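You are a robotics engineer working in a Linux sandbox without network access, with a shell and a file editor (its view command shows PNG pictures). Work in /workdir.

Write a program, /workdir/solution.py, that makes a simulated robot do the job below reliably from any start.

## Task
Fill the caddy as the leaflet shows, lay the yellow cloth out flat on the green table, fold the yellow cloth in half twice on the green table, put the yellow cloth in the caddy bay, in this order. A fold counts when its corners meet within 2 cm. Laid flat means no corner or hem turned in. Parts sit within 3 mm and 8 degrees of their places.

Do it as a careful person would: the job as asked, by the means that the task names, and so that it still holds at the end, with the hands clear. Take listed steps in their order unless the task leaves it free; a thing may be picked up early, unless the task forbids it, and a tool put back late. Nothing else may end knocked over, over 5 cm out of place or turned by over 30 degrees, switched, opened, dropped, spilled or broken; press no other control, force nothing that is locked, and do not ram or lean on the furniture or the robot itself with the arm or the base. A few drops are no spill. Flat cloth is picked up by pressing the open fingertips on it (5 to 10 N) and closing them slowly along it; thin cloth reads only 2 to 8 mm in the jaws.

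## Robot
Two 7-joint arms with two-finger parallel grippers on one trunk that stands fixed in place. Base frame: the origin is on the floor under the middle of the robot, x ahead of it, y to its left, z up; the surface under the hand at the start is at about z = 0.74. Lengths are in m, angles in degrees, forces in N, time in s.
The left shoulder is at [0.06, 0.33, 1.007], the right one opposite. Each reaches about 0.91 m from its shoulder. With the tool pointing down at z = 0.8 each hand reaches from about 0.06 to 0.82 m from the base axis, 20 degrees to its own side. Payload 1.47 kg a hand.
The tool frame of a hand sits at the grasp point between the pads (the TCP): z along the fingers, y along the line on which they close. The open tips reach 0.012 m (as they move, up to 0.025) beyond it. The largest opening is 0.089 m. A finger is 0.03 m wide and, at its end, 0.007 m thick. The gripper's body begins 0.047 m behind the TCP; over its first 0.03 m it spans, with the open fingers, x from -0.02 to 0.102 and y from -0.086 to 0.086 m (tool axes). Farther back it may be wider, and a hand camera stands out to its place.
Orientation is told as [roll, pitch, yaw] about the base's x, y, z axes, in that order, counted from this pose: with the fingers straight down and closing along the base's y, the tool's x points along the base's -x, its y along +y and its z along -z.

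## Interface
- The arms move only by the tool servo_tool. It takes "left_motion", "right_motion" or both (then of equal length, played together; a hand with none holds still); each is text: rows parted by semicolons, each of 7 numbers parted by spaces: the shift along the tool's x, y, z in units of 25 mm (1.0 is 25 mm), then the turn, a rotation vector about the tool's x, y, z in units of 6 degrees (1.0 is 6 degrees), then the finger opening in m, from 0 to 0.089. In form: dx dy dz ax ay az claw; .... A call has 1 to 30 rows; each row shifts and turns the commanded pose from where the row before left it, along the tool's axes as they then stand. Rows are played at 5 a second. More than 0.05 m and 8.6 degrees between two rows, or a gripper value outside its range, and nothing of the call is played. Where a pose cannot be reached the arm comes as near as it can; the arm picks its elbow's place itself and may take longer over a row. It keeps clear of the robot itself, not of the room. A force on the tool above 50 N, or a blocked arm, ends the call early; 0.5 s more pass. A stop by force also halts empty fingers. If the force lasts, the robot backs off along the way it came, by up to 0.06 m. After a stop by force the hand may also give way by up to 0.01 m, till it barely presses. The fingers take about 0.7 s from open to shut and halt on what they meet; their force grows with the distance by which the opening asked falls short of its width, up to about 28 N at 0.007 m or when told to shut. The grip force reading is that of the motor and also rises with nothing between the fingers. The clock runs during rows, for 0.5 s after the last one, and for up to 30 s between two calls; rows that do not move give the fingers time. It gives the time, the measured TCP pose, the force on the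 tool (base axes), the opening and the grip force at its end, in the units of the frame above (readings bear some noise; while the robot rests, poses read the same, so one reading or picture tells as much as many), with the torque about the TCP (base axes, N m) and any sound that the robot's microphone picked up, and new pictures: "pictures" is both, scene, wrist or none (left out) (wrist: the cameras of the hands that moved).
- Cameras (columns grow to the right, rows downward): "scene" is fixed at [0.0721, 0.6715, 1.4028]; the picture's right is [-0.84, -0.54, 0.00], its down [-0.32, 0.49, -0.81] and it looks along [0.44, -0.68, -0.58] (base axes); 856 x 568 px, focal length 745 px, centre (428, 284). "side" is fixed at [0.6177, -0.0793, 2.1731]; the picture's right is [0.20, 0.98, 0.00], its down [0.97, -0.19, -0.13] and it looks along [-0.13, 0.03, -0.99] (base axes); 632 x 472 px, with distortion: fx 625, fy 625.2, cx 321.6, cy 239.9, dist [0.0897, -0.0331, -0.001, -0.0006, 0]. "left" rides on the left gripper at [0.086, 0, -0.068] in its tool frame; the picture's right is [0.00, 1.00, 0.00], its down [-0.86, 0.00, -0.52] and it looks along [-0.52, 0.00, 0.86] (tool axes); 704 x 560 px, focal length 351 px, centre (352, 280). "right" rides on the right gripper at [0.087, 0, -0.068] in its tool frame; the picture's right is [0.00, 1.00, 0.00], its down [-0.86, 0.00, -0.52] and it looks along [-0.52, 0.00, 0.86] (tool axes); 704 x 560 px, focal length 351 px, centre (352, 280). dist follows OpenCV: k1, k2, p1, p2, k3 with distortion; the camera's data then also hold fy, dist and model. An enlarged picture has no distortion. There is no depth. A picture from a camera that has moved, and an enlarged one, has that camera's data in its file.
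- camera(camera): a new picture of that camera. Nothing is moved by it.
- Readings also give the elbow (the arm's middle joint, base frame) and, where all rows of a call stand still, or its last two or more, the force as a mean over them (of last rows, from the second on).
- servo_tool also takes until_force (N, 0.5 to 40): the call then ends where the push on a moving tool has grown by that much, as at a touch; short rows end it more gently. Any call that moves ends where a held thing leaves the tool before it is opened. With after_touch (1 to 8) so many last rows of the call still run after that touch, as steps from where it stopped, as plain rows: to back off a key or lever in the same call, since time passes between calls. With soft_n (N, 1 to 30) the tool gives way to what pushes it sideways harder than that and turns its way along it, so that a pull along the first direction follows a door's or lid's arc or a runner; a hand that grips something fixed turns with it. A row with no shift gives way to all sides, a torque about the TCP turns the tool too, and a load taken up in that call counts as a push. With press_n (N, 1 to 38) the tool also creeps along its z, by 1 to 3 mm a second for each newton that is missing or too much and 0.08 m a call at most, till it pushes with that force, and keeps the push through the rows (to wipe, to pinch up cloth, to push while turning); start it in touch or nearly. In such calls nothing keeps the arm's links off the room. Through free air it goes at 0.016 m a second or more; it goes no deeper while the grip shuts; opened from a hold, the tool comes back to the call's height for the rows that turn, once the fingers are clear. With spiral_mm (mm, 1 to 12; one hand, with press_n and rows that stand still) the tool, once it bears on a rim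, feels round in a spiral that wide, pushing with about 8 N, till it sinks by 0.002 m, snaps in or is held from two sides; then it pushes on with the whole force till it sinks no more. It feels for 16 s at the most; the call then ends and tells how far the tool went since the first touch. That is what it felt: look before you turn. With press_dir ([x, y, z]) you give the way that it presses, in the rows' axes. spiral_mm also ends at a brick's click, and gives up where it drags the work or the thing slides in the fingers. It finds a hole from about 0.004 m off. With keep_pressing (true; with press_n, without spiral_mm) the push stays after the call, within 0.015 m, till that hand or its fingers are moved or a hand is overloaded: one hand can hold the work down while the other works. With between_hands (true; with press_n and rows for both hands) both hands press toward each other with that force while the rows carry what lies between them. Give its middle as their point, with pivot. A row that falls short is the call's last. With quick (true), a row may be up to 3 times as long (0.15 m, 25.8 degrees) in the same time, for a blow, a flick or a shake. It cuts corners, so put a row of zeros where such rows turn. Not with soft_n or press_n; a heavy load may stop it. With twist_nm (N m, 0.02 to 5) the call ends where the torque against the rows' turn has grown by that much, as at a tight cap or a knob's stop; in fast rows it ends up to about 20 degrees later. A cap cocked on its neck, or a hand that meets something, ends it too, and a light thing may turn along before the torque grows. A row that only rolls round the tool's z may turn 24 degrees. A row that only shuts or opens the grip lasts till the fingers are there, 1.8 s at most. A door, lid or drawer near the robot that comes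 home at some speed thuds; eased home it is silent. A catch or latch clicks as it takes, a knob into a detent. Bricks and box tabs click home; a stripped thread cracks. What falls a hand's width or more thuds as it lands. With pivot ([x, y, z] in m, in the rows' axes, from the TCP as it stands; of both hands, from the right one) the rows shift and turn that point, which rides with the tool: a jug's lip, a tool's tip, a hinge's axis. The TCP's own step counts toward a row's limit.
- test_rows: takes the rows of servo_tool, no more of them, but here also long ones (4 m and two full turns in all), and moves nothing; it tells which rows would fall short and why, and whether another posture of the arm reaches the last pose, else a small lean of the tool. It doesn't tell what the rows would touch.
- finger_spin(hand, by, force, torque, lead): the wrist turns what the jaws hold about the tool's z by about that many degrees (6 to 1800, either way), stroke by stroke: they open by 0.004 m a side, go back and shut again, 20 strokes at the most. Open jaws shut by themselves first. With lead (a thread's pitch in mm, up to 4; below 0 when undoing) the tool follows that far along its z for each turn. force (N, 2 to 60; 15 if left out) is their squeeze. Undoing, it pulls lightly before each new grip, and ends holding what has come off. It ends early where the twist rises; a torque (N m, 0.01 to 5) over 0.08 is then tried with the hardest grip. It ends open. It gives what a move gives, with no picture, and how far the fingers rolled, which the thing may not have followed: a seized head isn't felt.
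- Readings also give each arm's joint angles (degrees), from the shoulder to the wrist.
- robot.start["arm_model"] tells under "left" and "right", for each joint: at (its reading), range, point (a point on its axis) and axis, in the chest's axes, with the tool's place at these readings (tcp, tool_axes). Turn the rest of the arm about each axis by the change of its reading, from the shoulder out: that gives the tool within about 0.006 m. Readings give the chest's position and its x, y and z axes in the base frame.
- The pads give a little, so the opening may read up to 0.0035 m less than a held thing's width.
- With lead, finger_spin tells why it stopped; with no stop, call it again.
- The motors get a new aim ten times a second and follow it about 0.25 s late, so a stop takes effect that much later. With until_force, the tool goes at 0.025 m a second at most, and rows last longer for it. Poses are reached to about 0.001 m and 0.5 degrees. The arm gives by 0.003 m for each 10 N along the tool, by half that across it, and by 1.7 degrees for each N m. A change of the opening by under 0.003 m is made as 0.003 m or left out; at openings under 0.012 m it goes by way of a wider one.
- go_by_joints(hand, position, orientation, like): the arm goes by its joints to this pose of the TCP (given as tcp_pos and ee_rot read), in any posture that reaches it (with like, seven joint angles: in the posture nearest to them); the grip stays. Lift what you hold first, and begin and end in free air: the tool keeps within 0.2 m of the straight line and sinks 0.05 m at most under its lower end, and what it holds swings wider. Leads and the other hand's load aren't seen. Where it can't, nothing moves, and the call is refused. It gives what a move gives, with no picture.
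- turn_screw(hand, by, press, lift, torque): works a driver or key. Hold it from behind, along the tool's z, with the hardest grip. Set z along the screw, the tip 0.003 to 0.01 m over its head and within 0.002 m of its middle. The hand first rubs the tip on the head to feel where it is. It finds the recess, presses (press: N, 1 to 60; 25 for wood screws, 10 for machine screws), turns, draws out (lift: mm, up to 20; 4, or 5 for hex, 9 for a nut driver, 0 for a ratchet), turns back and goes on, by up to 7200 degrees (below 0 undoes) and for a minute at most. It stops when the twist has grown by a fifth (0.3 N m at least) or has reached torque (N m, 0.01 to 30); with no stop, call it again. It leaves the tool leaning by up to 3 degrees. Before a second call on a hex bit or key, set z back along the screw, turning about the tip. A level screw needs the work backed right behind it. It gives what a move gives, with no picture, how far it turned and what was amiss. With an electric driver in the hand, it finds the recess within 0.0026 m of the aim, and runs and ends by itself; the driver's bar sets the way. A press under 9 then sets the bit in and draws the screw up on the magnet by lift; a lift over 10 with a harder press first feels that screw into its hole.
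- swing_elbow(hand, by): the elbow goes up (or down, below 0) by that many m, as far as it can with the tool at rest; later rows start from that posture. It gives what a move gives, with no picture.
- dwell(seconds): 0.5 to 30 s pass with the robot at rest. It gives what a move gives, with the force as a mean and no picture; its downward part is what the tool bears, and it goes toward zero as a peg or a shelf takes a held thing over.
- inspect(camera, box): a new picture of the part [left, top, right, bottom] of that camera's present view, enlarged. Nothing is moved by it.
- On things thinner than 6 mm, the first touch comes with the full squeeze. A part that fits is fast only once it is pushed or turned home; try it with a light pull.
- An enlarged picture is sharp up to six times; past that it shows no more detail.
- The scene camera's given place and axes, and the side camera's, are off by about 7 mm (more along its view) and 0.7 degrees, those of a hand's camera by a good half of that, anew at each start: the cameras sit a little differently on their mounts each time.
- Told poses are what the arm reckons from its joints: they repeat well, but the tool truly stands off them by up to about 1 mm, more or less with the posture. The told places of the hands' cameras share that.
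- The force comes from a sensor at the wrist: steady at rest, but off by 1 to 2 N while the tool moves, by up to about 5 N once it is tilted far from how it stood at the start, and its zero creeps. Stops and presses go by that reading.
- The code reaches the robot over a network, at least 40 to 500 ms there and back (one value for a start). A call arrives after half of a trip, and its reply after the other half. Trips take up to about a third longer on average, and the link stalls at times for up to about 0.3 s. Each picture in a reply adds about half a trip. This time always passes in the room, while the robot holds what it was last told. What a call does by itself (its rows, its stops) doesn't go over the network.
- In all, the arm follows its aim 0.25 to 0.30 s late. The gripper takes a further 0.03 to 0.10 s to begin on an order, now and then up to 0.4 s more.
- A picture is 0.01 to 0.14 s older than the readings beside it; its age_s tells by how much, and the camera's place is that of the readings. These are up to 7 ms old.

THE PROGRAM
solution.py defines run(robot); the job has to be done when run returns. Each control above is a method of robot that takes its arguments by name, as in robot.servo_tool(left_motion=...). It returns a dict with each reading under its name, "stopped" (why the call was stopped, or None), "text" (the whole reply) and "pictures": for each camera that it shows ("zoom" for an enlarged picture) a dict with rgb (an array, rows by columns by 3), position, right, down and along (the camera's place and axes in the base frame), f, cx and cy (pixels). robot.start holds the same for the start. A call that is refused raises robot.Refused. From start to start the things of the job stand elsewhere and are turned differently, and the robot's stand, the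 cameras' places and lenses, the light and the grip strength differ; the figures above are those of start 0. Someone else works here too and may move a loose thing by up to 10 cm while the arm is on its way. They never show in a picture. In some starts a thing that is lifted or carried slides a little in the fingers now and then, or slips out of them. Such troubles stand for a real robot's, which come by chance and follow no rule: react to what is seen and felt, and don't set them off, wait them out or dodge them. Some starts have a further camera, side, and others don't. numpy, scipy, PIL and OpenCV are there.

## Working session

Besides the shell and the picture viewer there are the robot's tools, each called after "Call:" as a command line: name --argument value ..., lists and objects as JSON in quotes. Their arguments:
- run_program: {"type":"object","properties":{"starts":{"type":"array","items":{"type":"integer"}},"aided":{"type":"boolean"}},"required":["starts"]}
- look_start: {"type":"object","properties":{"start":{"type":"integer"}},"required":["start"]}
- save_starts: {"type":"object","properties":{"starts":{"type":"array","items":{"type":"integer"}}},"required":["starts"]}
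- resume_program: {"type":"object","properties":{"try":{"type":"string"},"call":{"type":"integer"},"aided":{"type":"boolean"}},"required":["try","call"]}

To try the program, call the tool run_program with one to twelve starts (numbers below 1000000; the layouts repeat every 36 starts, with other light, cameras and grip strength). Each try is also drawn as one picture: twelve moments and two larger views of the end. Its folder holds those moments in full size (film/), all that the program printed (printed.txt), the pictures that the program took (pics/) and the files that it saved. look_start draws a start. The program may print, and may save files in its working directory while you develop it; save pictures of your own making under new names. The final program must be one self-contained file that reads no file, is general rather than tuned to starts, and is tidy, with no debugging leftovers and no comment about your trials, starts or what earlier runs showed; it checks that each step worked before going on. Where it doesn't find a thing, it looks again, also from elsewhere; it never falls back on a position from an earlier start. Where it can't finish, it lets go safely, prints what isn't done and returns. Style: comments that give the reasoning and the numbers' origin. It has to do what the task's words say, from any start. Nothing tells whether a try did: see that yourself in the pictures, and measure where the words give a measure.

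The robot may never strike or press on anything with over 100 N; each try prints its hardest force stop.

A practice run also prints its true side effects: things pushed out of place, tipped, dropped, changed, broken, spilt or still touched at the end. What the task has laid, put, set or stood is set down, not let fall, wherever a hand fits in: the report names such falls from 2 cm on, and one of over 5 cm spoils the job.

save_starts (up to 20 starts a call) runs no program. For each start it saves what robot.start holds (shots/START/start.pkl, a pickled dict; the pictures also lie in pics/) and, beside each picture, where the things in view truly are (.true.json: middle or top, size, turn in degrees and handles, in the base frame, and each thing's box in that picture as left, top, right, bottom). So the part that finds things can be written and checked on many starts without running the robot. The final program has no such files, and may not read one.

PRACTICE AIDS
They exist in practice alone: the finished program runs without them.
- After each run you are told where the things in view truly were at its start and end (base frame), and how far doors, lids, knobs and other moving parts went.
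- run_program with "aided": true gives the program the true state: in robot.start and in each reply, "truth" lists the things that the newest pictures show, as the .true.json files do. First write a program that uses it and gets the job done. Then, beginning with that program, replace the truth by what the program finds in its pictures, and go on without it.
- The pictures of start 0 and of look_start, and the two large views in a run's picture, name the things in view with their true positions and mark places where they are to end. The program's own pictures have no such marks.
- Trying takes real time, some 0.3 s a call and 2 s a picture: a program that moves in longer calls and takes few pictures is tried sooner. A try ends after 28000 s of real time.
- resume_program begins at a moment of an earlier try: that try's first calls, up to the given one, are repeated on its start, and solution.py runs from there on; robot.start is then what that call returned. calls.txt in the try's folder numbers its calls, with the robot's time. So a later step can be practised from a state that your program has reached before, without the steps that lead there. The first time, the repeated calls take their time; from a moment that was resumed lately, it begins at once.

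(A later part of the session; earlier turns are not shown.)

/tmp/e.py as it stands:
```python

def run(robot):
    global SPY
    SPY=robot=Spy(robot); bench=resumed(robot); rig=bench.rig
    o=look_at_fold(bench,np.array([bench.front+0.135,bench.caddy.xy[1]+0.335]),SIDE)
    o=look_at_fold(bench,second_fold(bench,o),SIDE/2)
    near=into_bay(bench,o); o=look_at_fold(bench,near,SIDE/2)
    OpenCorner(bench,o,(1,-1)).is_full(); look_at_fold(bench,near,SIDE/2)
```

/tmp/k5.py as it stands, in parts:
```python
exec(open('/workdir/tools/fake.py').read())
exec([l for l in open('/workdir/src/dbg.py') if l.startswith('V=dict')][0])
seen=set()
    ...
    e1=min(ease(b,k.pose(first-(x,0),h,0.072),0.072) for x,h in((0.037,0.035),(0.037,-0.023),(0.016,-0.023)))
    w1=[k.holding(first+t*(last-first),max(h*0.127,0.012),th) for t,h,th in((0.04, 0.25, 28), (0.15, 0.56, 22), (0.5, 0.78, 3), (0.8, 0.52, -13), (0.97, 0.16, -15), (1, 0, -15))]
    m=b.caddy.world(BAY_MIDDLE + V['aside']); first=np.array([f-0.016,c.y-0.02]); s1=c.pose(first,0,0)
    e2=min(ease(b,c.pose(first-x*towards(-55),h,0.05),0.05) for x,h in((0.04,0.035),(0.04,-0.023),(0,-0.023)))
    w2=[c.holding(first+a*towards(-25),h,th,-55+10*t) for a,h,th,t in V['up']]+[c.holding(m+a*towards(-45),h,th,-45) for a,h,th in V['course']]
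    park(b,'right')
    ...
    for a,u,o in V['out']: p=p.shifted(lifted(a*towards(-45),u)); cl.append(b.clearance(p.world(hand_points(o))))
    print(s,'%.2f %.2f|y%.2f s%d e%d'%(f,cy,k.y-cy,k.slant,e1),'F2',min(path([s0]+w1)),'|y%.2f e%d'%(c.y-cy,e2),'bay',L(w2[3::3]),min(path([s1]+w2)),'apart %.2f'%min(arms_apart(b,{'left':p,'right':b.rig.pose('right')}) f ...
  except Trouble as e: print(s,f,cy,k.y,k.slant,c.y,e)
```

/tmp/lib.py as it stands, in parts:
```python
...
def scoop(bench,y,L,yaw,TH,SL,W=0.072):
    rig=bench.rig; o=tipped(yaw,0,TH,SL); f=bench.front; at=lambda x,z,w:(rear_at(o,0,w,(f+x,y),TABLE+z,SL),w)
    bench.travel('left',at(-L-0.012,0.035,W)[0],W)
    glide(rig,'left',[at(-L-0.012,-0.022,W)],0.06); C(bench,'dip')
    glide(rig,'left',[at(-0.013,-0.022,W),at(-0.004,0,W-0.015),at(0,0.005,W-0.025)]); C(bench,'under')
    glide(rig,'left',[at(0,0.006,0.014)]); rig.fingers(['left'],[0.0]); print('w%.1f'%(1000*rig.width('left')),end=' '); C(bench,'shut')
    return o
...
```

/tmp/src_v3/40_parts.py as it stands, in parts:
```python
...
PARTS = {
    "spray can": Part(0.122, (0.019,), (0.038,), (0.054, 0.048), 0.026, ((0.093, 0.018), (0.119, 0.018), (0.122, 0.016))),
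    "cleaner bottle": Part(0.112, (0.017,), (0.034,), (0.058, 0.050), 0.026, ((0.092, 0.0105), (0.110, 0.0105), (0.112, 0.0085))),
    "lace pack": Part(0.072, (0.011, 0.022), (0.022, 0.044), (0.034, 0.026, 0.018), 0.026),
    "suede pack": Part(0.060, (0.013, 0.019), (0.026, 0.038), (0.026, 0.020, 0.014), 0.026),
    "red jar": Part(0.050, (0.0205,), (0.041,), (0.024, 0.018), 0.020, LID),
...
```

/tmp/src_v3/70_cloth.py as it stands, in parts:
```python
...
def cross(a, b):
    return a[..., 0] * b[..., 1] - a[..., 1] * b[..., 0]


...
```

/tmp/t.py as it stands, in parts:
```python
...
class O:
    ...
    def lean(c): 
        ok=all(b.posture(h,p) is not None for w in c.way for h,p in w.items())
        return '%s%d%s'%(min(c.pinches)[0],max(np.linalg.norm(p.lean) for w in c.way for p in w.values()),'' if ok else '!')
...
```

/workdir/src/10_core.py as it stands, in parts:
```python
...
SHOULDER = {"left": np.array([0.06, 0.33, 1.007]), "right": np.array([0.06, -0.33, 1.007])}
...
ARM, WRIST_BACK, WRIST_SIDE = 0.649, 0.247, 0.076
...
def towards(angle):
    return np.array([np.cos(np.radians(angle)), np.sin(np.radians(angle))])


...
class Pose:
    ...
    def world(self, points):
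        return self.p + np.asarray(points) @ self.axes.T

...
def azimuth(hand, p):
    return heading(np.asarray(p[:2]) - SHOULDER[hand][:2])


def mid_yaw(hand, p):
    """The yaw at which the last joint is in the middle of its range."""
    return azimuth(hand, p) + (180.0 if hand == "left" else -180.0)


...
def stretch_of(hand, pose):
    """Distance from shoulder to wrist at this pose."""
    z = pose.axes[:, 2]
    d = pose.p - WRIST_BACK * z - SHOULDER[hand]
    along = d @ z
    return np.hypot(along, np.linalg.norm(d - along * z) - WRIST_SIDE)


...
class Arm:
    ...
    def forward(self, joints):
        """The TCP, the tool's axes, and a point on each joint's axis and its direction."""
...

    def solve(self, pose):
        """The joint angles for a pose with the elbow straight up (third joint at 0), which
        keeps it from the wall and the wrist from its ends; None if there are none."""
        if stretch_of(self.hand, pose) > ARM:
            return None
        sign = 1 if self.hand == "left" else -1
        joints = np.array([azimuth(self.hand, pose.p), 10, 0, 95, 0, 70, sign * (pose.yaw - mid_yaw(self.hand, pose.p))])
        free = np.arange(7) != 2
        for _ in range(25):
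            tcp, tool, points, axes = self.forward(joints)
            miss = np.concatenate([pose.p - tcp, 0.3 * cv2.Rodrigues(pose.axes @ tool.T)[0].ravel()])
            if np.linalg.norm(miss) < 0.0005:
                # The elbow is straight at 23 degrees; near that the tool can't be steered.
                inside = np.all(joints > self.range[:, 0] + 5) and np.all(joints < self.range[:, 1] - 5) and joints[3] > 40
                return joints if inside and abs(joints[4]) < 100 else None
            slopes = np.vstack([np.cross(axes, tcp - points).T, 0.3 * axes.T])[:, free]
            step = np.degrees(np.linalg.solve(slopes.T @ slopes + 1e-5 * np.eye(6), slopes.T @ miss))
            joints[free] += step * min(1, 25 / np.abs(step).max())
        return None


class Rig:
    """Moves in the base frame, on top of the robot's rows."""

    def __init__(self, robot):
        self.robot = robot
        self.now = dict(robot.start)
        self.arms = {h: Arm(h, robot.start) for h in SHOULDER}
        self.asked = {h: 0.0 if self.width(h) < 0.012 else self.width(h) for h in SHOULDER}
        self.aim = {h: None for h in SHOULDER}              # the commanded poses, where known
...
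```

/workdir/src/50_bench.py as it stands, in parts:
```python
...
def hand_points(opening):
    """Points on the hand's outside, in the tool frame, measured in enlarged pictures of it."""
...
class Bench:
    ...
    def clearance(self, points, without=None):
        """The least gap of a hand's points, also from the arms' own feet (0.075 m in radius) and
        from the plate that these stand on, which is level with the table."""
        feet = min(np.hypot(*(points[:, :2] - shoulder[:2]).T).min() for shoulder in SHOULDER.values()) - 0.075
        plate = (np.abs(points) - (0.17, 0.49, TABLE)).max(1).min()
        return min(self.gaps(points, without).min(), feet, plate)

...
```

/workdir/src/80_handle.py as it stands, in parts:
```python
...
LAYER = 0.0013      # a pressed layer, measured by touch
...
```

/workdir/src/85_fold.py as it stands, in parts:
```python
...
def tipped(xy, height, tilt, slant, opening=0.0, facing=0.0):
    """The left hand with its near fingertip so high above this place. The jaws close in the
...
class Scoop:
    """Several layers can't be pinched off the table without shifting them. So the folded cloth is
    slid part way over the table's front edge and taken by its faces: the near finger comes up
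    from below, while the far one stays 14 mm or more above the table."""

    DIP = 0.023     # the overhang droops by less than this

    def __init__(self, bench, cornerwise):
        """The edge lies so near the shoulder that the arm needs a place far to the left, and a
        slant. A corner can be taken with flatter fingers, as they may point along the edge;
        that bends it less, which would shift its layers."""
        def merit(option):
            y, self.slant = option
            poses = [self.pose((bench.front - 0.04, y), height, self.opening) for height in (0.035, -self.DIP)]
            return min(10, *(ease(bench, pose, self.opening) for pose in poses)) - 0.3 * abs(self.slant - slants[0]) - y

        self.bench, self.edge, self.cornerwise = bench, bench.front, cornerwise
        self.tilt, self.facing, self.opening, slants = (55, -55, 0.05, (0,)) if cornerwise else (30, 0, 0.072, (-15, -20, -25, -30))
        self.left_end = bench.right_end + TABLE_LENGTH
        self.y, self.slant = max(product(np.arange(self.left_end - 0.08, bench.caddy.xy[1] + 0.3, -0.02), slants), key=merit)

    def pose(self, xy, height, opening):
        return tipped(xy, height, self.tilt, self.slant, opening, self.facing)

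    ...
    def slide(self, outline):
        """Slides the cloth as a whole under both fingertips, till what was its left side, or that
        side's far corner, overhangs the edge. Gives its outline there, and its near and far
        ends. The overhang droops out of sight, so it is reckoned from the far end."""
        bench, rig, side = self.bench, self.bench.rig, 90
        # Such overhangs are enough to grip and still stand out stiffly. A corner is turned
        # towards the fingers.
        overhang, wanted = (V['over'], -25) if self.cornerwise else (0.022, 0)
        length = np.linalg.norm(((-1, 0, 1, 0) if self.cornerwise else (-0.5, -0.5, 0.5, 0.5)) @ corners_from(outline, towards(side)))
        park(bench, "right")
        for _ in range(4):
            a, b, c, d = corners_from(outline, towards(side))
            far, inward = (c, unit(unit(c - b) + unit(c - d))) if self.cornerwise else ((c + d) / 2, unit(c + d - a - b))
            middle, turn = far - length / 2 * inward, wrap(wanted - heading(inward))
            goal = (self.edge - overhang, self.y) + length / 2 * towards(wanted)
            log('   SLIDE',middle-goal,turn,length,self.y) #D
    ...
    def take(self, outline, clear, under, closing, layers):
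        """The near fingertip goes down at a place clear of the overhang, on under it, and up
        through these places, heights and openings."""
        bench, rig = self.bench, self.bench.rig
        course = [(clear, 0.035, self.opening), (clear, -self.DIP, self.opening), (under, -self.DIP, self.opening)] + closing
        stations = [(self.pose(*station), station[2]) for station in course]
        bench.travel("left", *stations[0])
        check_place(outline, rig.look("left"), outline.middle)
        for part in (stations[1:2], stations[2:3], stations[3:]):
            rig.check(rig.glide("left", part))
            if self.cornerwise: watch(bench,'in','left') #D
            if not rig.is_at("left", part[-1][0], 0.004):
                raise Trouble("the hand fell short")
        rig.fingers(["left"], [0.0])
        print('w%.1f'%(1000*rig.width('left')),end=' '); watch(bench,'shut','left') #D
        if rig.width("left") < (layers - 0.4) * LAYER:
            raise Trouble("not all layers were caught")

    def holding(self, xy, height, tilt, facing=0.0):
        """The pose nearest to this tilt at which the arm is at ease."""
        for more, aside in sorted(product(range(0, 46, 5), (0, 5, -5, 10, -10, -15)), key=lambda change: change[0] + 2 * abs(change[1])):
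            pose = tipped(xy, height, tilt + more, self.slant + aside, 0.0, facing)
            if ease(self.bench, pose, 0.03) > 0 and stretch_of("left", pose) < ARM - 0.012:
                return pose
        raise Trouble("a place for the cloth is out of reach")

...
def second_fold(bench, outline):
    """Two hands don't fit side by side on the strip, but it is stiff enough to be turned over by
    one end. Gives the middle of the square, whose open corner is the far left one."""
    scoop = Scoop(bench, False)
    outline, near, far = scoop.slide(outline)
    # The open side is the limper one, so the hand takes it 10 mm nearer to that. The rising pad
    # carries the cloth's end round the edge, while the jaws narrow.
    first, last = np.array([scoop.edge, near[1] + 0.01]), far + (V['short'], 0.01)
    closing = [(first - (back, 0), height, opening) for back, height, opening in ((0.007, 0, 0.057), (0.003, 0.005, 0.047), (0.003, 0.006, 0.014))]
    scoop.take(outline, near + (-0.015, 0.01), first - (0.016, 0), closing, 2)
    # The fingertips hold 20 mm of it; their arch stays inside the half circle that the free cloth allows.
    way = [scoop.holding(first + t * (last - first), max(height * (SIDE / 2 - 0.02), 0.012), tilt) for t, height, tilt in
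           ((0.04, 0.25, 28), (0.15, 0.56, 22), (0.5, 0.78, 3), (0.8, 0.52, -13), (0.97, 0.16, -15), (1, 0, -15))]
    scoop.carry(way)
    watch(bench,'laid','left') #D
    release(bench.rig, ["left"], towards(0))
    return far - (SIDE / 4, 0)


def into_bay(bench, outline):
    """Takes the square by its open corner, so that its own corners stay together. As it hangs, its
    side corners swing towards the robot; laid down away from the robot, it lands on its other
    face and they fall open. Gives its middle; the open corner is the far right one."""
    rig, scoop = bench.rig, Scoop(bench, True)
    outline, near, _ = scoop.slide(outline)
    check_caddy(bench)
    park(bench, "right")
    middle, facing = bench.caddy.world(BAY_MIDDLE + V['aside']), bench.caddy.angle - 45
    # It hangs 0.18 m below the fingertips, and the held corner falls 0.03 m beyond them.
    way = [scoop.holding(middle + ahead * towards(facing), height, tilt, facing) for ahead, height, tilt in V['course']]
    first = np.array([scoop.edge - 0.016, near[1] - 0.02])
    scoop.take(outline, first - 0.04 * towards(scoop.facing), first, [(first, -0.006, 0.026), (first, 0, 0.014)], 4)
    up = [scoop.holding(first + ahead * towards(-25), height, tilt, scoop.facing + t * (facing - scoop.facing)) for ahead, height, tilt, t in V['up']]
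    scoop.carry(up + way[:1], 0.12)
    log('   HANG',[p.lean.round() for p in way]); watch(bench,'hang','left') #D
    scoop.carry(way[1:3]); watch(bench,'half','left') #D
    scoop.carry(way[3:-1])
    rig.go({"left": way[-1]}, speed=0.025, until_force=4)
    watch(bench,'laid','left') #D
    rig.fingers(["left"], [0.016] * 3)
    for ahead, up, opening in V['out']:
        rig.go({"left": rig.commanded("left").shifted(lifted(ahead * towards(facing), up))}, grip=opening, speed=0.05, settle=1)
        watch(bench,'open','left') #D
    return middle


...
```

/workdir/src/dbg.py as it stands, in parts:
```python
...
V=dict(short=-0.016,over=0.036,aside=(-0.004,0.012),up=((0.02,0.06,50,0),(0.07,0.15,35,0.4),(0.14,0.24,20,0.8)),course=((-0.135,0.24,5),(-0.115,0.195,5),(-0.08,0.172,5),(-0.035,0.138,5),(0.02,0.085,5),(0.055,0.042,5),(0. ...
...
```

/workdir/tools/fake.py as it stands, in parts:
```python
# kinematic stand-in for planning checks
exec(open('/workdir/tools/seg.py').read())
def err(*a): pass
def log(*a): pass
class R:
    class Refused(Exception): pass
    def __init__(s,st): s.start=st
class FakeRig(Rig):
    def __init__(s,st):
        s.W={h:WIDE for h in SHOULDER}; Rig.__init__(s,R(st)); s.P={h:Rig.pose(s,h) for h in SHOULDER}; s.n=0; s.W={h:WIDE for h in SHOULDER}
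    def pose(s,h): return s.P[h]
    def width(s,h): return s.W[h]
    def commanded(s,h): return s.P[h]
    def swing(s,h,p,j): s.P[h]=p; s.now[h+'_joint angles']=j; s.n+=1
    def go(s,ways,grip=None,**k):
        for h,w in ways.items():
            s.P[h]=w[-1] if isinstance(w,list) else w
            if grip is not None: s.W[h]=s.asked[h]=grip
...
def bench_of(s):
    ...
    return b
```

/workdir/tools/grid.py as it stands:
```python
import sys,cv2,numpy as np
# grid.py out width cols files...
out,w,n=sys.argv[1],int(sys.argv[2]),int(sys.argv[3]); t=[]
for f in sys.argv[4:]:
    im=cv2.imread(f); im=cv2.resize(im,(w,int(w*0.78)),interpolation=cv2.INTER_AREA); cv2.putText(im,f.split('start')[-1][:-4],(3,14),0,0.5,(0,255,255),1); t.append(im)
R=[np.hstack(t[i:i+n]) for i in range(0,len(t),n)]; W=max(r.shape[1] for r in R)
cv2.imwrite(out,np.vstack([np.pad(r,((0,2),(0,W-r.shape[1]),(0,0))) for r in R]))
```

```bash
cd /workdir; grep -v '^  #' runs/043*/log.txt | cut -c1-220 | tail -9; tail -12 runs/043*/calls.txt | cut -c1-150; python3 tools/grid.py v/a.jpg 500 3 runs/043*/d0[5-9]*.jpg runs/043*/d1[0-3]*.jpg
```

```text
STATE F2 0.0214 0.0027 True [0.1464 0.1452 0.1475 0.1463] 3d [0.0112] 2d [0.0094] [[0.6, 0.638, 0.743], [0.592, 0.641, 0.747], [0.6, 0.636, 0.741], [0.599, 0.638, 0.741]]
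   SLIDE [0.1463 0.1437] 111.4570 0.2076 0.4670
   EDGE -0.0010 125
   SLIDE [ 0.0028 -0.001 ] 0.2490 0.2076 0.4670
   CADDY [0.6098 4.2508] held [0. 0.] 0.1 0.0 17.0000
  C in 14(10) [[0.288, 0.466, 0.732], [0.287, 0.458, 0.737], [0.29, 0.468, 0.728], [0.289, 0.466, 0.728]] w 0.0496
  C in 23(15) [[0.286, 0.467, 0.742], [0.286, 0.458, 0.747], [0.298, 0.458, 0.727], [0.287, 0.466, 0.739]] w 0.0496
  C in 18(9) [[0.29, 0.464, 0.767], [0.29, 0.457, 0.767], [0.297, 0.459, 0.751], [0.288, 0.462, 0.762]] w 0.0127
  C shut 8(6) [[0.289, 0.464, 0.767], [0.288, 0.459, 0.765], [0.294, 0.461, 0.761], [0.288, 0.46, 0.763]] w 0.0043
191 289.7 s servo_tool
192 291.5 s go_by_joints
193 292.5 s servo_tool
194 292.5 s camera
195 295.2 s servo_tool
196 295.3 s camera
197 297.3 s servo_tool
198 297.3 s camera
199 299.7 s servo_tool
200 299.8 s camera
201 302.2 s servo_tool
202 302.2 s camera
```

View /workdir/v/a.jpg

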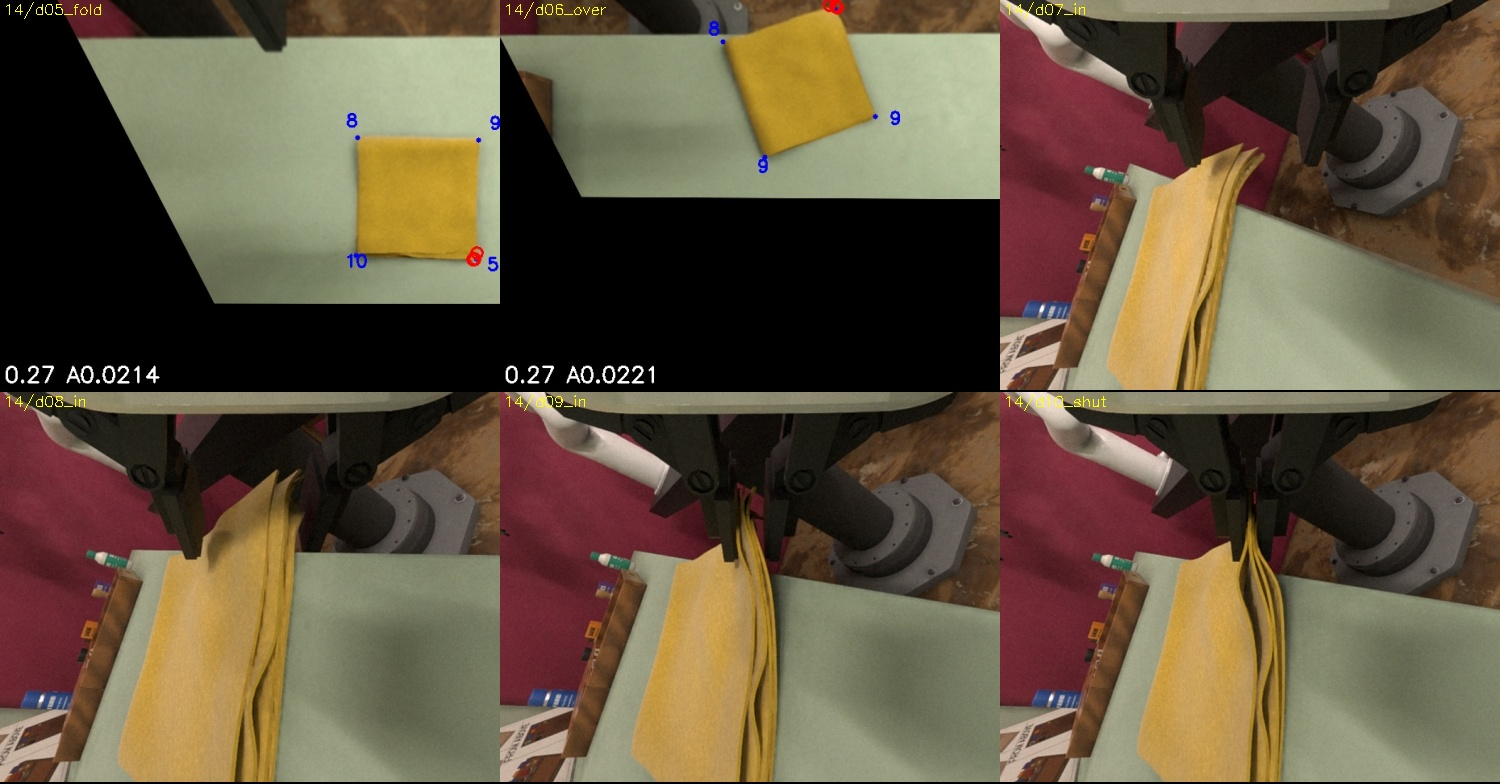

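```bash
cd /workdir; python3 - <<'EOF'
s=open('src/85_fold.py').read()
s=s.replace("    DIP = 0.023     # the overhang droops by less than this\n\n","")
s=s.replace("self.DIP","self.dip")
s=s.replace("""        self.tilt, self.facing, self.opening, slants = (55, -55, 0.05, (0,)) if cornerwise else (30, 0, 0.072, (-15, -20, -25, -30))
""","""        self.tilt, self.facing, slants = (55, -55, (0,)) if cornerwise else (30, 0, (-15, -20, -25, -30))
        # So far below the table the near pad passes under the drooping overhang.
        self.dip, self.opening = (0.036, 0.062) if cornerwise else (0.022, 0.072)
""")
s=s.replace("[(first, -0.006, 0.026), (first, 0, 0.014)]","[(first, -0.012, 0.034), (first, -0.002, 0.014)]")
s=s.replace("""        if rig.width("left") < (layers - 0.4) * LAYER:""","""        if rig.width("left") < (layers - 0.5) * 0.0011:     # a layer reads 1.1 to 1.2 mm in the jaws""")
open('src/85_fold.py','w').write(s)
EOF
cat > /tmp/k7.py <<'EOF'
exec(open('/workdir/tools/fake.py').read())
for s in (1,16,22,29):
  b=bench_of(s); b.stowed=set(PARTS); b.spots={}; f=b.front; cy=b.caddy.xy[1]; print(s,f,cy)
  for sl in (-15,-25,-35):
   row=[]
   for y in np.arange(cy+0.7,cy+0.45,-0.04):
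    for h in (0.035,-0.022):
      p=tipped((f-0.04,y),h,30,sl,0.072); j=b.rig.arms['left'].solve(p); back=np.linalg.norm((p.world((0,0,-0.22))-SHOULDER['left'])[:2])
      if h<0: row.append('%.2f[%s b%.2f c%.3f]'%(y,'-' if j is None else '%d,%d,%d'%tuple(j[3:6]),back,b.clearance(p.world(hand_points(0.072)))))
   print('  ',sl,' '.join(row))
EOF
python3 /tmp/k7.py; cat /tmp/res14.py /tmp/e.py > /tmp/ee.py; tools/build.sh /tmp/ee.py
```

```text
1 0.22 0.09
   -15 0.79[111,37,56 b0.52 c0.269] 0.75[121,39,52 b0.48 c0.229] 0.71[129,42,49 b0.44 c0.189] 0.67[- b0.40 c0.149] 0.63[- b0.36 c0.109] 0.59[- b0.32 c0.084] 0.55[- b0.28 c0.046]
   -25 0.79[99,31,69 b0.56 c0.286] 0.75[110,32,65 b0.52 c0.246] 0.71[119,34,61 b0.48 c0.206] 0.67[128,35,58 b0.44 c0.166] 0.63[137,37,55 b0.40 c0.126] 0.59[145,40,53 b0.36 c0.086] 0.55[152,42,50 b0.32 c0.046]
   -35 0.79[85,27,83 b0.60 c0.288] 0.75[97,27,78 b0.56 c0.248] 0.71[108,28,74 b0.52 c0.208] 0.67[118,30,70 b0.48 c0.168] 0.63[127,31,66 b0.44 c0.128] 0.59[135,33,63 b0.40 c0.088] 0.55[143,35,60 b0.36 c0.048]
16 0.22 -0.01
   -15 0.69[134,43,48 b0.42 c0.169] 0.65[- b0.38 c0.129] 0.61[- b0.34 c0.089] 0.57[157,52,41 b0.30 c0.066] 0.53[- b0.26 c0.026] 0.49[171,59,39 b0.22 c-0.008] 0.45[- b0.19 c-0.008]
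   -25 0.69[124,34,60 b0.46 c0.186] 0.65[132,36,57 b0.42 c0.146] 0.61[141,38,54 b0.38 c0.106] 0.57[148,41,51 b0.34 c0.066] 0.53[156,44,49 b0.30 c0.026] 0.49[163,47,47 b0.26 c-0.009] 0.45[171,50,46 b0.22 c-0.009]
   -35 0.69[113,29,72 b0.50 c0.188] 0.65[123,30,68 b0.46 c0.148] 0.61[131,32,65 b0.42 c0.108] 0.57[140,34,62 b0.38 c0.068] 0.53[147,36,59 b0.34 c0.028] 0.49[155,38,56 b0.30 c-0.008] 0.45[162,42,54 b0.26 c-0.008]
22 0.42000000000000004 -0.31
   -15 0.39[- b0.27 c0.122] 0.35[- b0.25 c0.107] 0.31[- b0.24 c0.098] 0.27[- b0.24 c0.091] 0.23[- b0.24 c0.093] 0.19[169,-10,-40 b0.25 c0.104] 0.15[167,-1,-39 b0.26 c0.123]
   -25 0.39[155,88,34 b0.29 c0.118] 0.35[157,97,32 b0.27 c0.118] 0.31[- b0.26 c0.114] 0.27[- b0.25 c0.106] 0.23[- b0.24 c0.099] 0.19[- b0.25 c0.100] 0.15[- b0.26 c0.110]
   -35 0.39[150,76,46 b0.32 c0.113] 0.35[153,84,44 b0.30 c0.113] 0.31[156,92,41 b0.28 c0.113] 0.27[- b0.27 c0.113] 0.23[- b0.26 c0.113] 0.19[- b0.25 c0.112] 0.15[- b0.26 c0.112]
29 0.32000000000000006 -0.21
   -15 0.49[163,77,32 b0.26 c0.035] 0.45[168,85,30 b0.23 c0.035] 0.41[172,96,27 b0.20 c0.035] 0.37[- b0.17 c0.028] 0.33[- b0.15 c0.006] 0.29[- b0.14 c-0.002] 0.25[- b0.14 c-0.009]
   -25 0.49[156,62,43 b0.30 c0.035] 0.45[162,69,41 b0.26 c0.035] 0.41[168,76,39 b0.23 c0.035] 0.37[172,86,36 b0.20 c0.035] 0.33[175,99,33 b0.18 c0.035] 0.29[- b0.16 c0.014] 0.25[- b0.15 c0.005]
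   -35 0.49[149,52,54 b0.33 c0.037] 0.45[155,57,51 b0.30 c0.037] 0.41[161,64,49 b0.27 c0.037] 0.37[166,72,47 b0.23 c0.037] 0.33[171,82,45 b0.21 c0.037] 0.29[174,94,42 b0.18 c0.037] 0.25[- b0.16 c0.024]
```

Call:
resume_program --try "035_start14" --call 143 --aided true

```text
start 14: the program ran to its end; ended at 363 s after 89 calls; force stops 0; side effects: none; picture: runs/044_start14/film.png
truly, at the start (base frame, m): black cream jar middle [0.661, -0.271, 0.765], turned -38.0 degrees; brown cream jar middle [0.631, -0.355, 0.765], turned -106.0 degrees; red cream jar middle [0.378, -0.352, 0.765], turned 23.0 degrees; round dauber middle [0.471, -0.246, 0.775], turned -168.0 degrees; small cleaner bottle middle [0.373, -0.243, 0.796], turned -170.0 degrees; proofing spray can middle [0.726, -0.138, 0.801], turned -99.0 degrees; suede rubber pack middle [0.566, -0.211, 0.77], turned 170.0 degrees; lace pack middle [0.468, -0.309, 0.776], turned -11.0 degrees; yellow cloth middle [0.538, 0.337, 0.759], its own corners [[0.616, 0.367, 0.744], [0.564, 0.304, 0.741], [0.577, 0.262, 0.744], [0.477, 0.453, 0.741]], 21% lying open; green table top [0.67, 0.13, 0.74], turned -90.0 degrees; caddy bay top [0.472, -0.01, 0.746], turned -90.0 degrees; wooden caddy middle [0.53, -0.01, 0.758], turned -90.0 degrees
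truly, at the end (base frame, m): black cream jar middle [0.661, -0.271, 0.765], turned -38.0 degrees; brown cream jar middle [0.631, -0.355, 0.765], turned -106.0 degrees; red cream jar middle [0.378, -0.352, 0.765], turned 23.0 degrees; round dauber middle [0.471, -0.246, 0.775], turned -168.0 degrees; small cleaner bottle middle [0.373, -0.243, 0.796], turned -170.0 degrees; proofing spray can middle [0.726, -0.138, 0.801], turned -99.0 degrees; suede rubber pack middle [0.566, -0.211, 0.77], turned 170.0 degrees; lace pack middle [0.468, -0.309, 0.776], turned -11.0 degrees; yellow cloth middle [0.505, 0.014, 0.755], its own corners [[0.553, -0.078, 0.751], [0.546, -0.081, 0.747], [0.525, -0.07, 0.759], [0.547, -0.064, 0.763]], 22% lying open; green table top [0.67, 0.13, 0.74], turned -90.0 degrees; caddy bay top [0.472, -0.01, 0.746], turned -90.0 degrees; wooden caddy middle [0.53, -0.01, 0.758], turned -90.0 degrees; leaflet middle [0.87, -0.028, 0.873], turned -90.0 degrees
F1 4/6 (4) w3.2 F2 13 (12) w6.0 BAY 35 (24) t2.2 BAY 30 (29)
```

```bash
cd /workdir; grep -v '^  #' runs/044*/log.txt | cut -c1-220 | tail -24;  python3 tools/grid.py v/a.jpg 400 4 runs/044*/d0[3-9]*.jpg runs/044*/d1[0-7]*.jpg
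```

```text
   SLIDE [ 0.0212 -0.2369] 89.4986 0.2944 0.5670
   EDGE -0.0001 146
   SLIDE [ 0.0027 -0.0006] 0.4355 0.2944 0.5670
  C shut 294(294) [[0.304, 0.637, 0.755], [0.304, 0.637, 0.749], [0.598, 0.638, 0.742], [0.595, 0.64, 0.742]] w 0.0032
  C laid 21(10) [[0.602, 0.633, 0.759], [0.592, 0.636, 0.76], [0.602, 0.637, 0.742], [0.6, 0.639, 0.742]] w 0.0032
STATE F2 0.0215 0.0036 True [0.1456 0.1446 0.1473 0.1492] 3d [0.0127] 2d [0.0117] [[0.604, 0.637, 0.743], [0.593, 0.641, 0.748], [0.602, 0.637, 0.741], [0.6, 0.64, 0.741]]
   SLIDE [0.1484 0.1453] 111.1871 0.2098 0.4670
   EDGE -0.0007 119
   SLIDE [ 0.0029 -0.0014] 0.1097 0.2098 0.4670
   CADDY [0.5365 3.9136] held [0. 0.] 0.1 0.0 17.0000
  C in 15(11) [[0.289, 0.468, 0.734], [0.288, 0.457, 0.741], [0.291, 0.467, 0.73], [0.29, 0.464, 0.73]] w 0.0620
  C in 14(11) [[0.289, 0.468, 0.734], [0.288, 0.457, 0.74], [0.291, 0.467, 0.73], [0.29, 0.464, 0.73]] w 0.0620
  C in 10(10) [[0.29, 0.466, 0.76], [0.289, 0.456, 0.757], [0.292, 0.464, 0.756], [0.289, 0.462, 0.756]] w 0.0125
  C shut 10(9) [[0.292, 0.464, 0.763], [0.29, 0.455, 0.76], [0.293, 0.463, 0.759], [0.29, 0.46, 0.759]] w 0.0060
   HANG [array([ 4., -4.]), array([ 4., -4.]), array([ 4., -4.]), array([ 4., -4.]), array([ 4., -4.]), array([ 4., -4.]), array([ 4., -4.])]
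  C hang 11(8) [[0.371, 0.103, 1.012], [0.367, 0.097, 1.004], [0.37, 0.104, 1.009], [0.368, 0.101, 1.009]] w 0.0043
  C half 10(7) [[0.41, 0.064, 0.943], [0.407, 0.058, 0.936], [0.409, 0.065, 0.941], [0.407, 0.062, 0.941]] w 0.0043
  C laid 10(8) [[0.517, -0.042, 0.79], [0.513, -0.048, 0.783], [0.516, -0.041, 0.788], [0.514, -0.044, 0.787]] w 0.0043
  C open 23(20) [[0.529, -0.062, 0.784], [0.527, -0.067, 0.776], [0.513, -0.053, 0.787], [0.527, -0.062, 0.781]] w 0.0344
  C open 35(26) [[0.55, -0.077, 0.76], [0.545, -0.081, 0.749], [0.526, -0.067, 0.775], [0.539, -0.068, 0.772]] w 0.0344
STATE BAY 0.0175 0.0216 True [0.1575 0.1279 0.1131 0.1696] 3d [0.0351] 2d [0.0236] [[0.55, -0.077, 0.76], [0.545, -0.081, 0.749], [0.526, -0.067, 0.775], [0.539, -0.068, 0.772]]
   TOUCH 0.0600 0.0600 4.3000 6.8000 [0. 0.] [[0.551, -0.077, 0.758], [0.546, -0.081, 0.749], [0.524, -0.064, 0.777], [0.534, -0.06, 0.777]]
   TOUCH 0.0193 0.0070 2.1000 6.6000 [0. 0.] [[0.554, -0.077, 0.747], [0.546, -0.081, 0.746], [0.524, -0.067, 0.747], [0.551, -0.062, 0.751]]
STATE BAY 0.0175 0.0303 True [0.1785 0.1574 0.1181 0.1261] 3d [0.0302] 2d [0.0291] [[0.553, -0.078, 0.751], [0.546, -0.081, 0.747], [0.525, -0.07, 0.759], [0.547, -0.064, 0.763]]
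```

View /workdir/v/a.jpg

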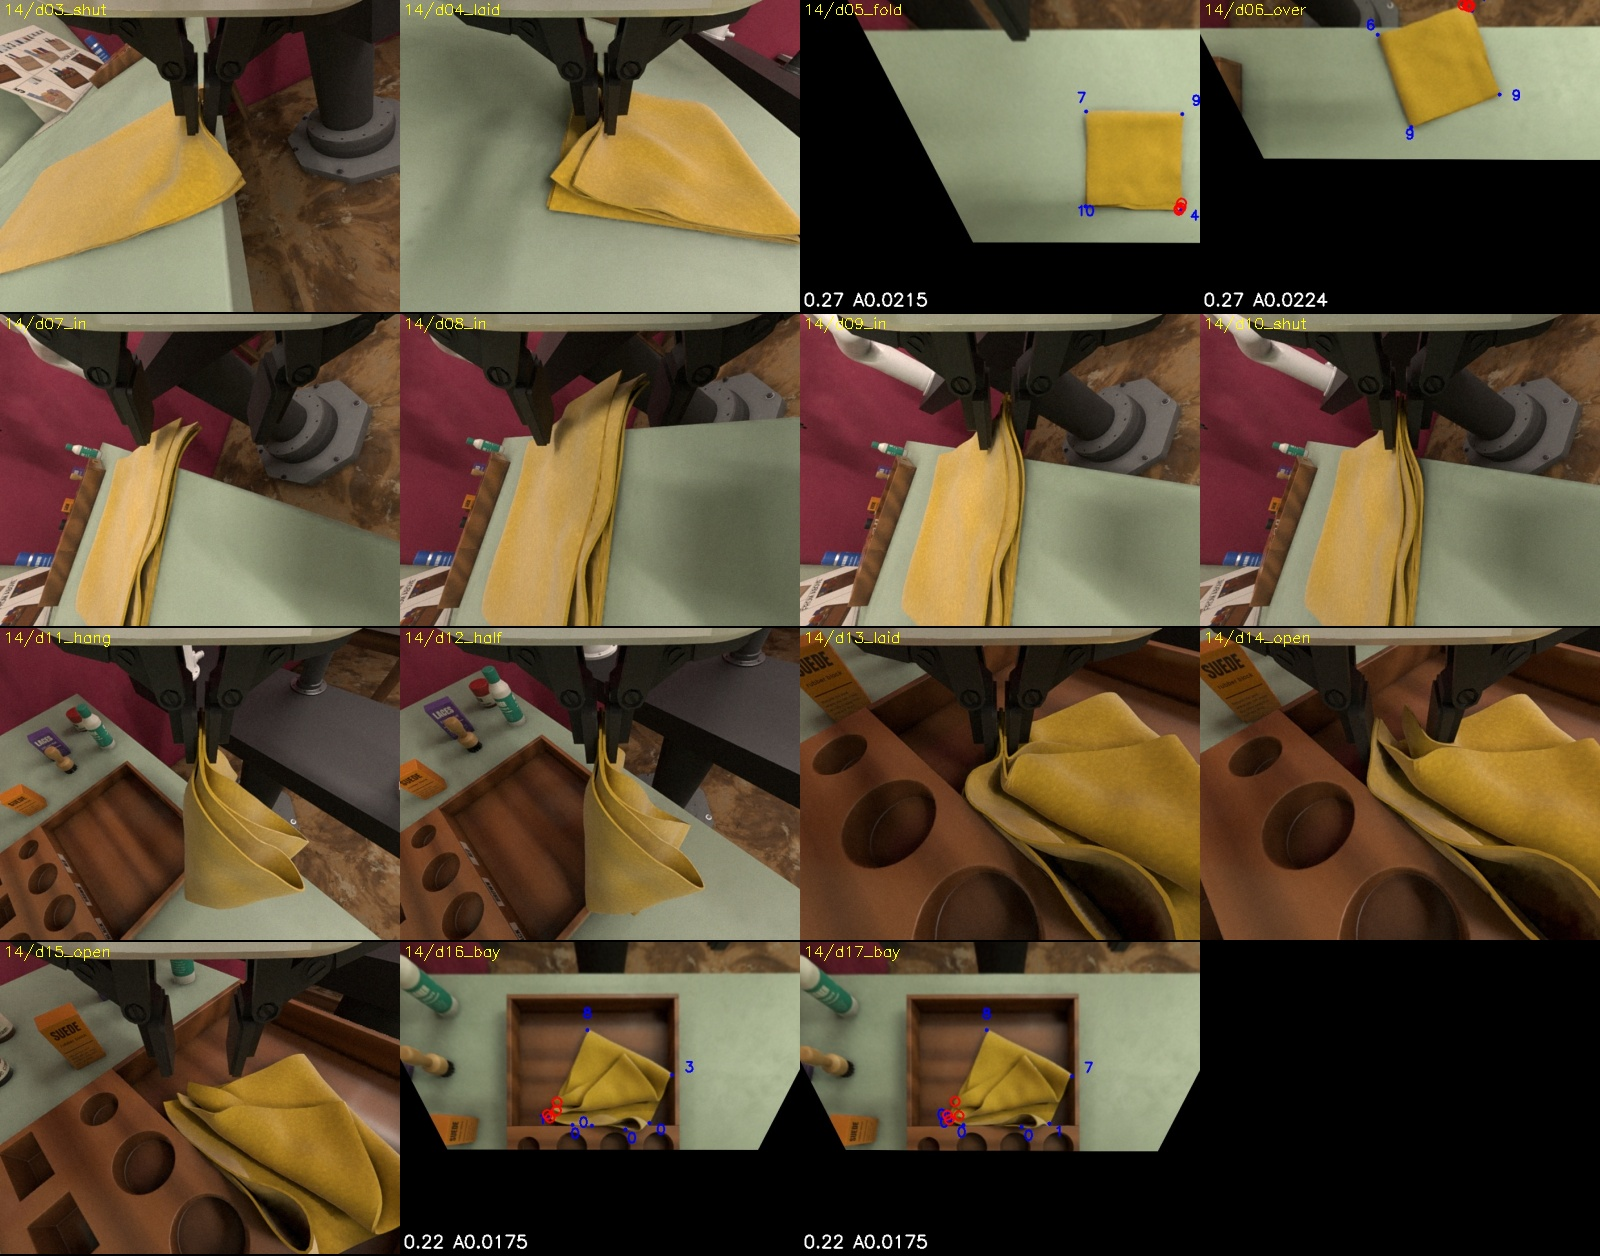

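```bash
cd /workdir; python3 - <<'EOF'
import re
s=open('src/10_core.py').read()
a=s.index('    def solve(self, pose):'); b=s.index('class Rig:')
s=s[:a]+'''    def solve(self, pose):
        """The joint angles for a pose with the elbow straight up (third joint at 0), which
        keeps it from the wall and the wrist from its ends; None if there are none."""
        if stretch_of(self.hand, pose) > ARM:
            return None
        sign, out = 1 if self.hand == "left" else -1, azimuth(self.hand, pose.p)
        last, aside = sign * (pose.yaw - mid_yaw(self.hand, pose.p)), pose.lean @ towards(out + 90)
        joints = self.settle(pose, np.array([out, 10, 0, 95, 0, 70, last]))
        # A hand that leans sideways near the shoulder needs a nearer first guess.
        if joints is None and abs(aside) > 10:
            joints = self.settle(pose, np.array([out - aside, 10, 0, 145, -50 * sign * np.sign(aside), 45, last]))
        return joints

    def settle(self, pose, joints):
        free = np.arange(7) != 2
        for _ in range(25):
            tcp, tool, points, axes = self.forward(joints)
            miss = np.concatenate([pose.p - tcp, 0.3 * cv2.Rodrigues(pose.axes @ tool.T)[0].ravel()])
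            if np.linalg.norm(miss) < 0.0005:
                # The elbow is straight at 23 degrees; near that the tool can't be steered.
                inside = np.all(joints > self.range[:, 0] + 5) and np.all(joints < self.range[:, 1] - 5) and joints[3] > 40
                return joints if inside and abs(joints[4]) < 100 else None
            slopes = np.vstack([np.cross(axes, tcp - points).T, 0.3 * axes.T])[:, free]
            step = np.degrees(np.linalg.solve(slopes.T @ slopes + 1e-5 * np.eye(6), slopes.T @ miss))
            joints[free] += step * min(1, 25 / np.abs(step).max())
        return None


'''+s[b:]
open('src/10_core.py','w').write(s)
s=open('src/85_fold.py').read()
s=s.replace("(55, -55, (0,)) if cornerwise else (30, 0, (-15, -20, -25, -30))","(55, -52, (0,)) if cornerwise else (30, 0, (-15, -20, -25, -30, -35))")
s=s.replace("(V['over'], -25)","(V['over'], -45)")
s=s.replace("near[1] - 0.02])","near[1] - 0.02])").replace("first + ahead * towards(-25)","first + ahead * towards(-45)")
s=s.replace("""    rig, scoop = bench.rig, Scoop(bench, True)
    outline, near, _ = scoop.slide(outline)
""","""    rig, scoop = bench.rig, Scoop(bench, True)
    outline, near, _ = scoop.slide(outline)
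""")
s=s.replace("def holding(self, xy, height, tilt, facing=0.0):","def holding(self, xy, height, tilt, slant, facing=0.0):").replace("tilt + more, self.slant + aside, 0.0, facing)","tilt + more, slant + aside, 0.0, facing)").replace("nearest to this tilt at","nearest to this tilt and slant at")
s=s.replace("0.012), tilt) for t, height, tilt in","0.012), tilt, scoop.slant) for t, height, tilt in")
s=s.replace("height, tilt, facing) for ahead, height, tilt in V['course']]","height, tilt, slant, facing) for ahead, height, tilt, slant in V['course']]")
s=s.replace("height, tilt, scoop.facing + t * (facing - scoop.facing)) for ahead, height, tilt, t in V['up']]","height, tilt, slant, -48) for ahead, height, tilt, slant in V['up']]")
open('src/85_fold.py','w').write(s)
d=open('src/dbg.py').read()
d=re.sub(r"\nV=dict\(.*\n","\nV=dict(short=-0.016,over=0.035,aside=(-0.004,0.012),up=((0.015,0.04,35,-4),(0.05,0.11,15,-6),(0.13,0.19,5,-7),(0.16,0.24,5,-7)),course=((-0.135,0.24,5,-7),(-0.115,0.195,5,-7),(-0.08,0.172,5,-6),(-0.035,0.138,5,-4),(0.02,0.085,0,-2),(0.055,0.042,-5,0),(0.07,0.018,-5,0)),out=((0.008,0.003,0.034),(0,0.05,0.034)))\n",d)
open('src/dbg.py','w').write(d)
k=open('/tmp/k5.py').read()
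k=k.replace("0.012),th) for","0.012),th,k.slant) for").replace("c.pose(first-x*towards(-55),h,0.05),0.05) for x,h in((0.04,0.035),(0.04,-0.023),(0,-0.023))","c.pose(first-x*towards(c.facing),h,0.062),0.062) for x,h in((0.04,0.035),(0.04,-0.036),(0,-0.036))")
k=k.replace("[c.holding(first+a*towards(-25),h,th,-55+10*t) for a,h,th,t in V['up']]+[c.holding(m+a*towards(-45),h,th,-45) for a,h,th in V['course']]","[c.holding(first+a*towards(-45),h,th,sl,-48) for a,h,th,sl in V['up']]+[c.holding(m+a*towards(-45),h,th,sl,-45) for a,h,th,sl in V['course']]").replace("L(w2[3::3])","L(w2[:5]+w2[-1:])")
open('/tmp/k5.py','w').write(k)
EOF
python3 /tmp/k5.py; cat /tmp/res14.py /tmp/e.py > /tmp/ee.py; tools/build.sh /tmp/ee.py
```

```text
0 0.27 -0.06|y0.64 s-15 e13 F2 14 |y0.54 e11 bay 35 16 8 8 8 4 -1 apart 0.06 [16 -1 22]
1 0.22 0.09|y0.60 s-15 e-90 F2 -90 |y0.42 e14 bay 35 20 8 8 8 4 0 apart 0.17 [16 -1 22]
2 0.32 -0.01|y0.58 s-15 e14 F2 16 |y0.48 e13 bay 35 16 8 8 8 4 3 apart 0.11 [16 -1 22]
3 0.32 0.04|y0.52 s-15 e13 F2 14 |y0.44 e14 bay 35 16 8 8 8 4 4 apart 0.15 [16 -1 22]
5 0.37 -0.06|y0.60 s-15 e14 F2 16 |y0.50 e11 bay 35 16 8 8 8 4 6 apart 0.10 [16 -1 22]
6 0.32 -0.06|y0.62 s-15 e13 F2 14 |y0.54 e14 bay 35 16 8 8 8 4 4 apart 0.08 [16 -1 22]
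8 0.32 -0.11|y0.68 s-15 e14 F2 16 |y0.58 e13 bay 35 16 8 8 8 4 3 apart 0.04 [16 -1 22]
16 0.22 -0.01|y0.70 s-15 e-90 F2 -90 |y0.52 e14 bay 35 20 8 8 8 4 0 apart 0.08 [16 -1 22]
18 0.37 -0.11|y0.64 s-15 e13 F2 15 |y0.56 e13 bay 35 16 8 8 8 0 7 apart 0.07 [18  5 23]
20 0.32 -0.16|y0.70 s-20 e13 F2 15 |y0.64 e14 bay 35 16 8 8 8 0 4 apart 0.01 [18  5 23]
21 0.27 -0.16|y0.70 s-25 e14 F2 15 |y0.64 e11 bay 35 16 8 8 8 4 -1 apart -0.02 [16 -1 22]
22 0.42000000000000004 -0.31 0.38999999999999996 -35 0.38999999999999996 a place for the cloth is out of reach
25 0.37 -0.16|y0.70 s-15 e14 F2 16 |y0.60 e11 bay 35 16 8 8 8 4 6 apart 0.04 [19  7 23]
28 0.27 -0.01|y0.60 s-15 e15 F2 16 |y0.50 e13 bay 35 16 8 8 8 4 0 apart 0.09 [16 -1 22]
29 0.32 -0.21|y0.70 s-30 e13 F2 14 |y0.68 e13 bay 35 16 8 8 8 10 3 apart -0.01 [19  8 24]
31 0.42 -0.06|y0.60 s-15 e14 F2 18 |y0.48 e6 bay 35 16 8 8 8 0 11 apart 0.13 [18  5 23]
32 0.42 -0.01|y0.54 s-15 e12 F2 16 |y0.44 e7 bay 35 16 8 8 8 4 13 apart 0.16 [16 -1 22]
34 0.37 -0.01|y0.54 s-15 e13 F2 15 |y0.46 e13 bay 35 16 8 8 8 4 7 apart 0.14 [16 -1 22]
```

```bash
cd /workdir; sed -i 's/(0.02,0.085,0,-2),(0.055,0.042,-5,0),(0.07,0.018,-5,0)/(0.02,0.085,5,-2),(0.055,0.042,5,0),(0.07,0.018,5,0)/' src/dbg.py; tools/build.sh /tmp/ee.py; cat > /tmp/k7.py <<'EOF'
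exec(open('/workdir/tools/fake.py').read())
b=bench_of(16); b.stowed=set(PARTS); b.spots={}; f=b.front; cy=b.caddy.xy[1]; A=b.rig.arms['left']
for y in (0.69,0.65,0.61):
  for h in (0.035,-0.022):
      p=tipped((f-0.04,y),h,30,-15,0.072); out=azimuth('left',p.p); print(y,h,out,p.lean@towards(out+90),p.yaw-mid_yaw('left',p.p),A.solve(p))
      for g in ([out,10,0,145,45,45,0],[out+30,10,0,145,45,45,0],[out,30,0,140,45,45,45]): print('    ',A.settle(p,np.array(g,float)))
print(A.at,A.range)
EOF
python3 /tmp/k7.py
```

```text
0.69 0.035 68.58671524544182 -32.9940305687737 17.372607773849552 [-83.2346  10.5019   0.     134.5827  38.426   55.1538 -25.3564]
     None
     None
     [-83.2512  10.4823   0.     134.5992  38.397   55.1494 -25.3463]
0.69 -0.022 68.58671524544182 -32.9940305687737 17.372607773849552 [-82.236   19.2746   0.     134.0764  43.2144  48.568  -31.6973]
     [-82.3016  19.2749   0.     134.0564  43.2657  48.6163 -31.7803]
     None
     [-82.2357  19.3094   0.     134.0324  43.229   48.5634 -31.7252]
0.65 0.035 66.22580695204863 -33.127456089859 19.73351606724276 [-82.2176   4.3515   0.     142.7839  39.9085  53.2181 -26.4234]
     None
     None
     None
0.65 -0.022 66.22580695204863 -33.127456089859 19.73351606724276 None
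     [-80.9312  14.2313   0.     142.0409  45.946   46.0858 -33.9885]
     [-80.9455  14.2078   0.     142.0488  45.9526  46.0965 -34.0059]
     [-80.9262  14.2224   0.     142.0725  45.9435  46.0594 -33.9869]
0.61 0.035 63.32204184116862 -33.21442210994251 22.637281178122777 [-81.0122  -2.0746   0.     150.6633  41.2596  51.6837 -26.9879]
     [-81.0128  -2.094    0.     150.6817  41.2408  51.6827 -26.9704]
     None
     [-81.0083  -2.0821   0.     150.6765  41.2562  51.6753 -26.9812]
0.61 -0.022 63.32204184116862 -33.21442210994251 22.637281178122777 None
     [-79.3353   9.1084   0.     149.7315  48.8918  43.901  -36.0731]
     None
     [-79.3289   9.1241   0.     149.7234  48.9057  43.8926 -36.0812]
[  39.43  -14.44  -14.13  122.36   -3.73   71.68 -153.17] [[-175.  175.]
 [-116.  118.]
 [-175.  175.]
 [  -3.  181.]
 [-175.  175.]
 [ -95.  178.]
 [-175.  175.]]
```

Call:
resume_program --try "035_start14" --call 143 --aided true

```text
start 14: the program ran to its end; ended at 349 s after 89 calls; force stops 0; side effects: none; picture: runs/045_start14/film.png
truly, at the start (base frame, m): black cream jar middle [0.661, -0.271, 0.765], turned -38.0 degrees; brown cream jar middle [0.631, -0.355, 0.765], turned -106.0 degrees; red cream jar middle [0.378, -0.352, 0.765], turned 23.0 degrees; round dauber middle [0.471, -0.246, 0.775], turned -168.0 degrees; small cleaner bottle middle [0.373, -0.243, 0.796], turned -170.0 degrees; proofing spray can middle [0.726, -0.138, 0.801], turned -99.0 degrees; suede rubber pack middle [0.566, -0.211, 0.77], turned 170.0 degrees; lace pack middle [0.468, -0.309, 0.776], turned -11.0 degrees; yellow cloth middle [0.538, 0.337, 0.759], its own corners [[0.616, 0.367, 0.744], [0.564, 0.304, 0.741], [0.577, 0.262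, 0.744], [0.477, 0.453, 0.741]], 21% lying open; green table top [0.67, 0.13, 0.74], turned -90.0 degrees; caddy bay top [0.472, -0.01, 0.746], turned -90.0 degrees; wooden caddy middle [0.53, -0.01, 0.758], turned -90.0 degrees
truly, at the end (base frame, m): black cream jar middle [0.661, -0.271, 0.765], turned -38.0 degrees; brown cream jar middle [0.631, -0.355, 0.765], turned -106.0 degrees; red cream jar middle [0.378, -0.352, 0.765], turned 23.0 degrees; round dauber middle [0.471, -0.246, 0.775], turned -168.0 degrees; small cleaner bottle middle [0.373, -0.243, 0.796], turned -170.0 degrees; proofing spray can middle [0.726, -0.138, 0.801], turned -99.0 degrees; suede rubber pack middle [0.566, -0.211, 0.77], turned 170.0 degrees; lace pack middle [0.468, -0.309, 0.776], turned -11.0 degrees; yellow cloth middle [0.491, -0.005, 0.752], its own corners [[0.559, -0.079, 0.752], [0.555, -0.083, 0.747], [0.552, -0.052, 0.766], [0.555, -0.056, 0.764]], 25% lying open; green table top [0.67, 0.13, 0.74], turned -90.0 degrees; caddy bay top [0.472, -0.01, 0.746], turned -90.0 degrees; wooden caddy middle [0.53, -0.01, 0.758], turned -90.0 degrees; leaflet middle [0.87, -0.028, 0.873], turned -90.0 degrees
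F1 4/6 (4) w2.4 F2 12 (10) w7.6 BAY 36 (30) t0.7 BAY 36 (31)
```

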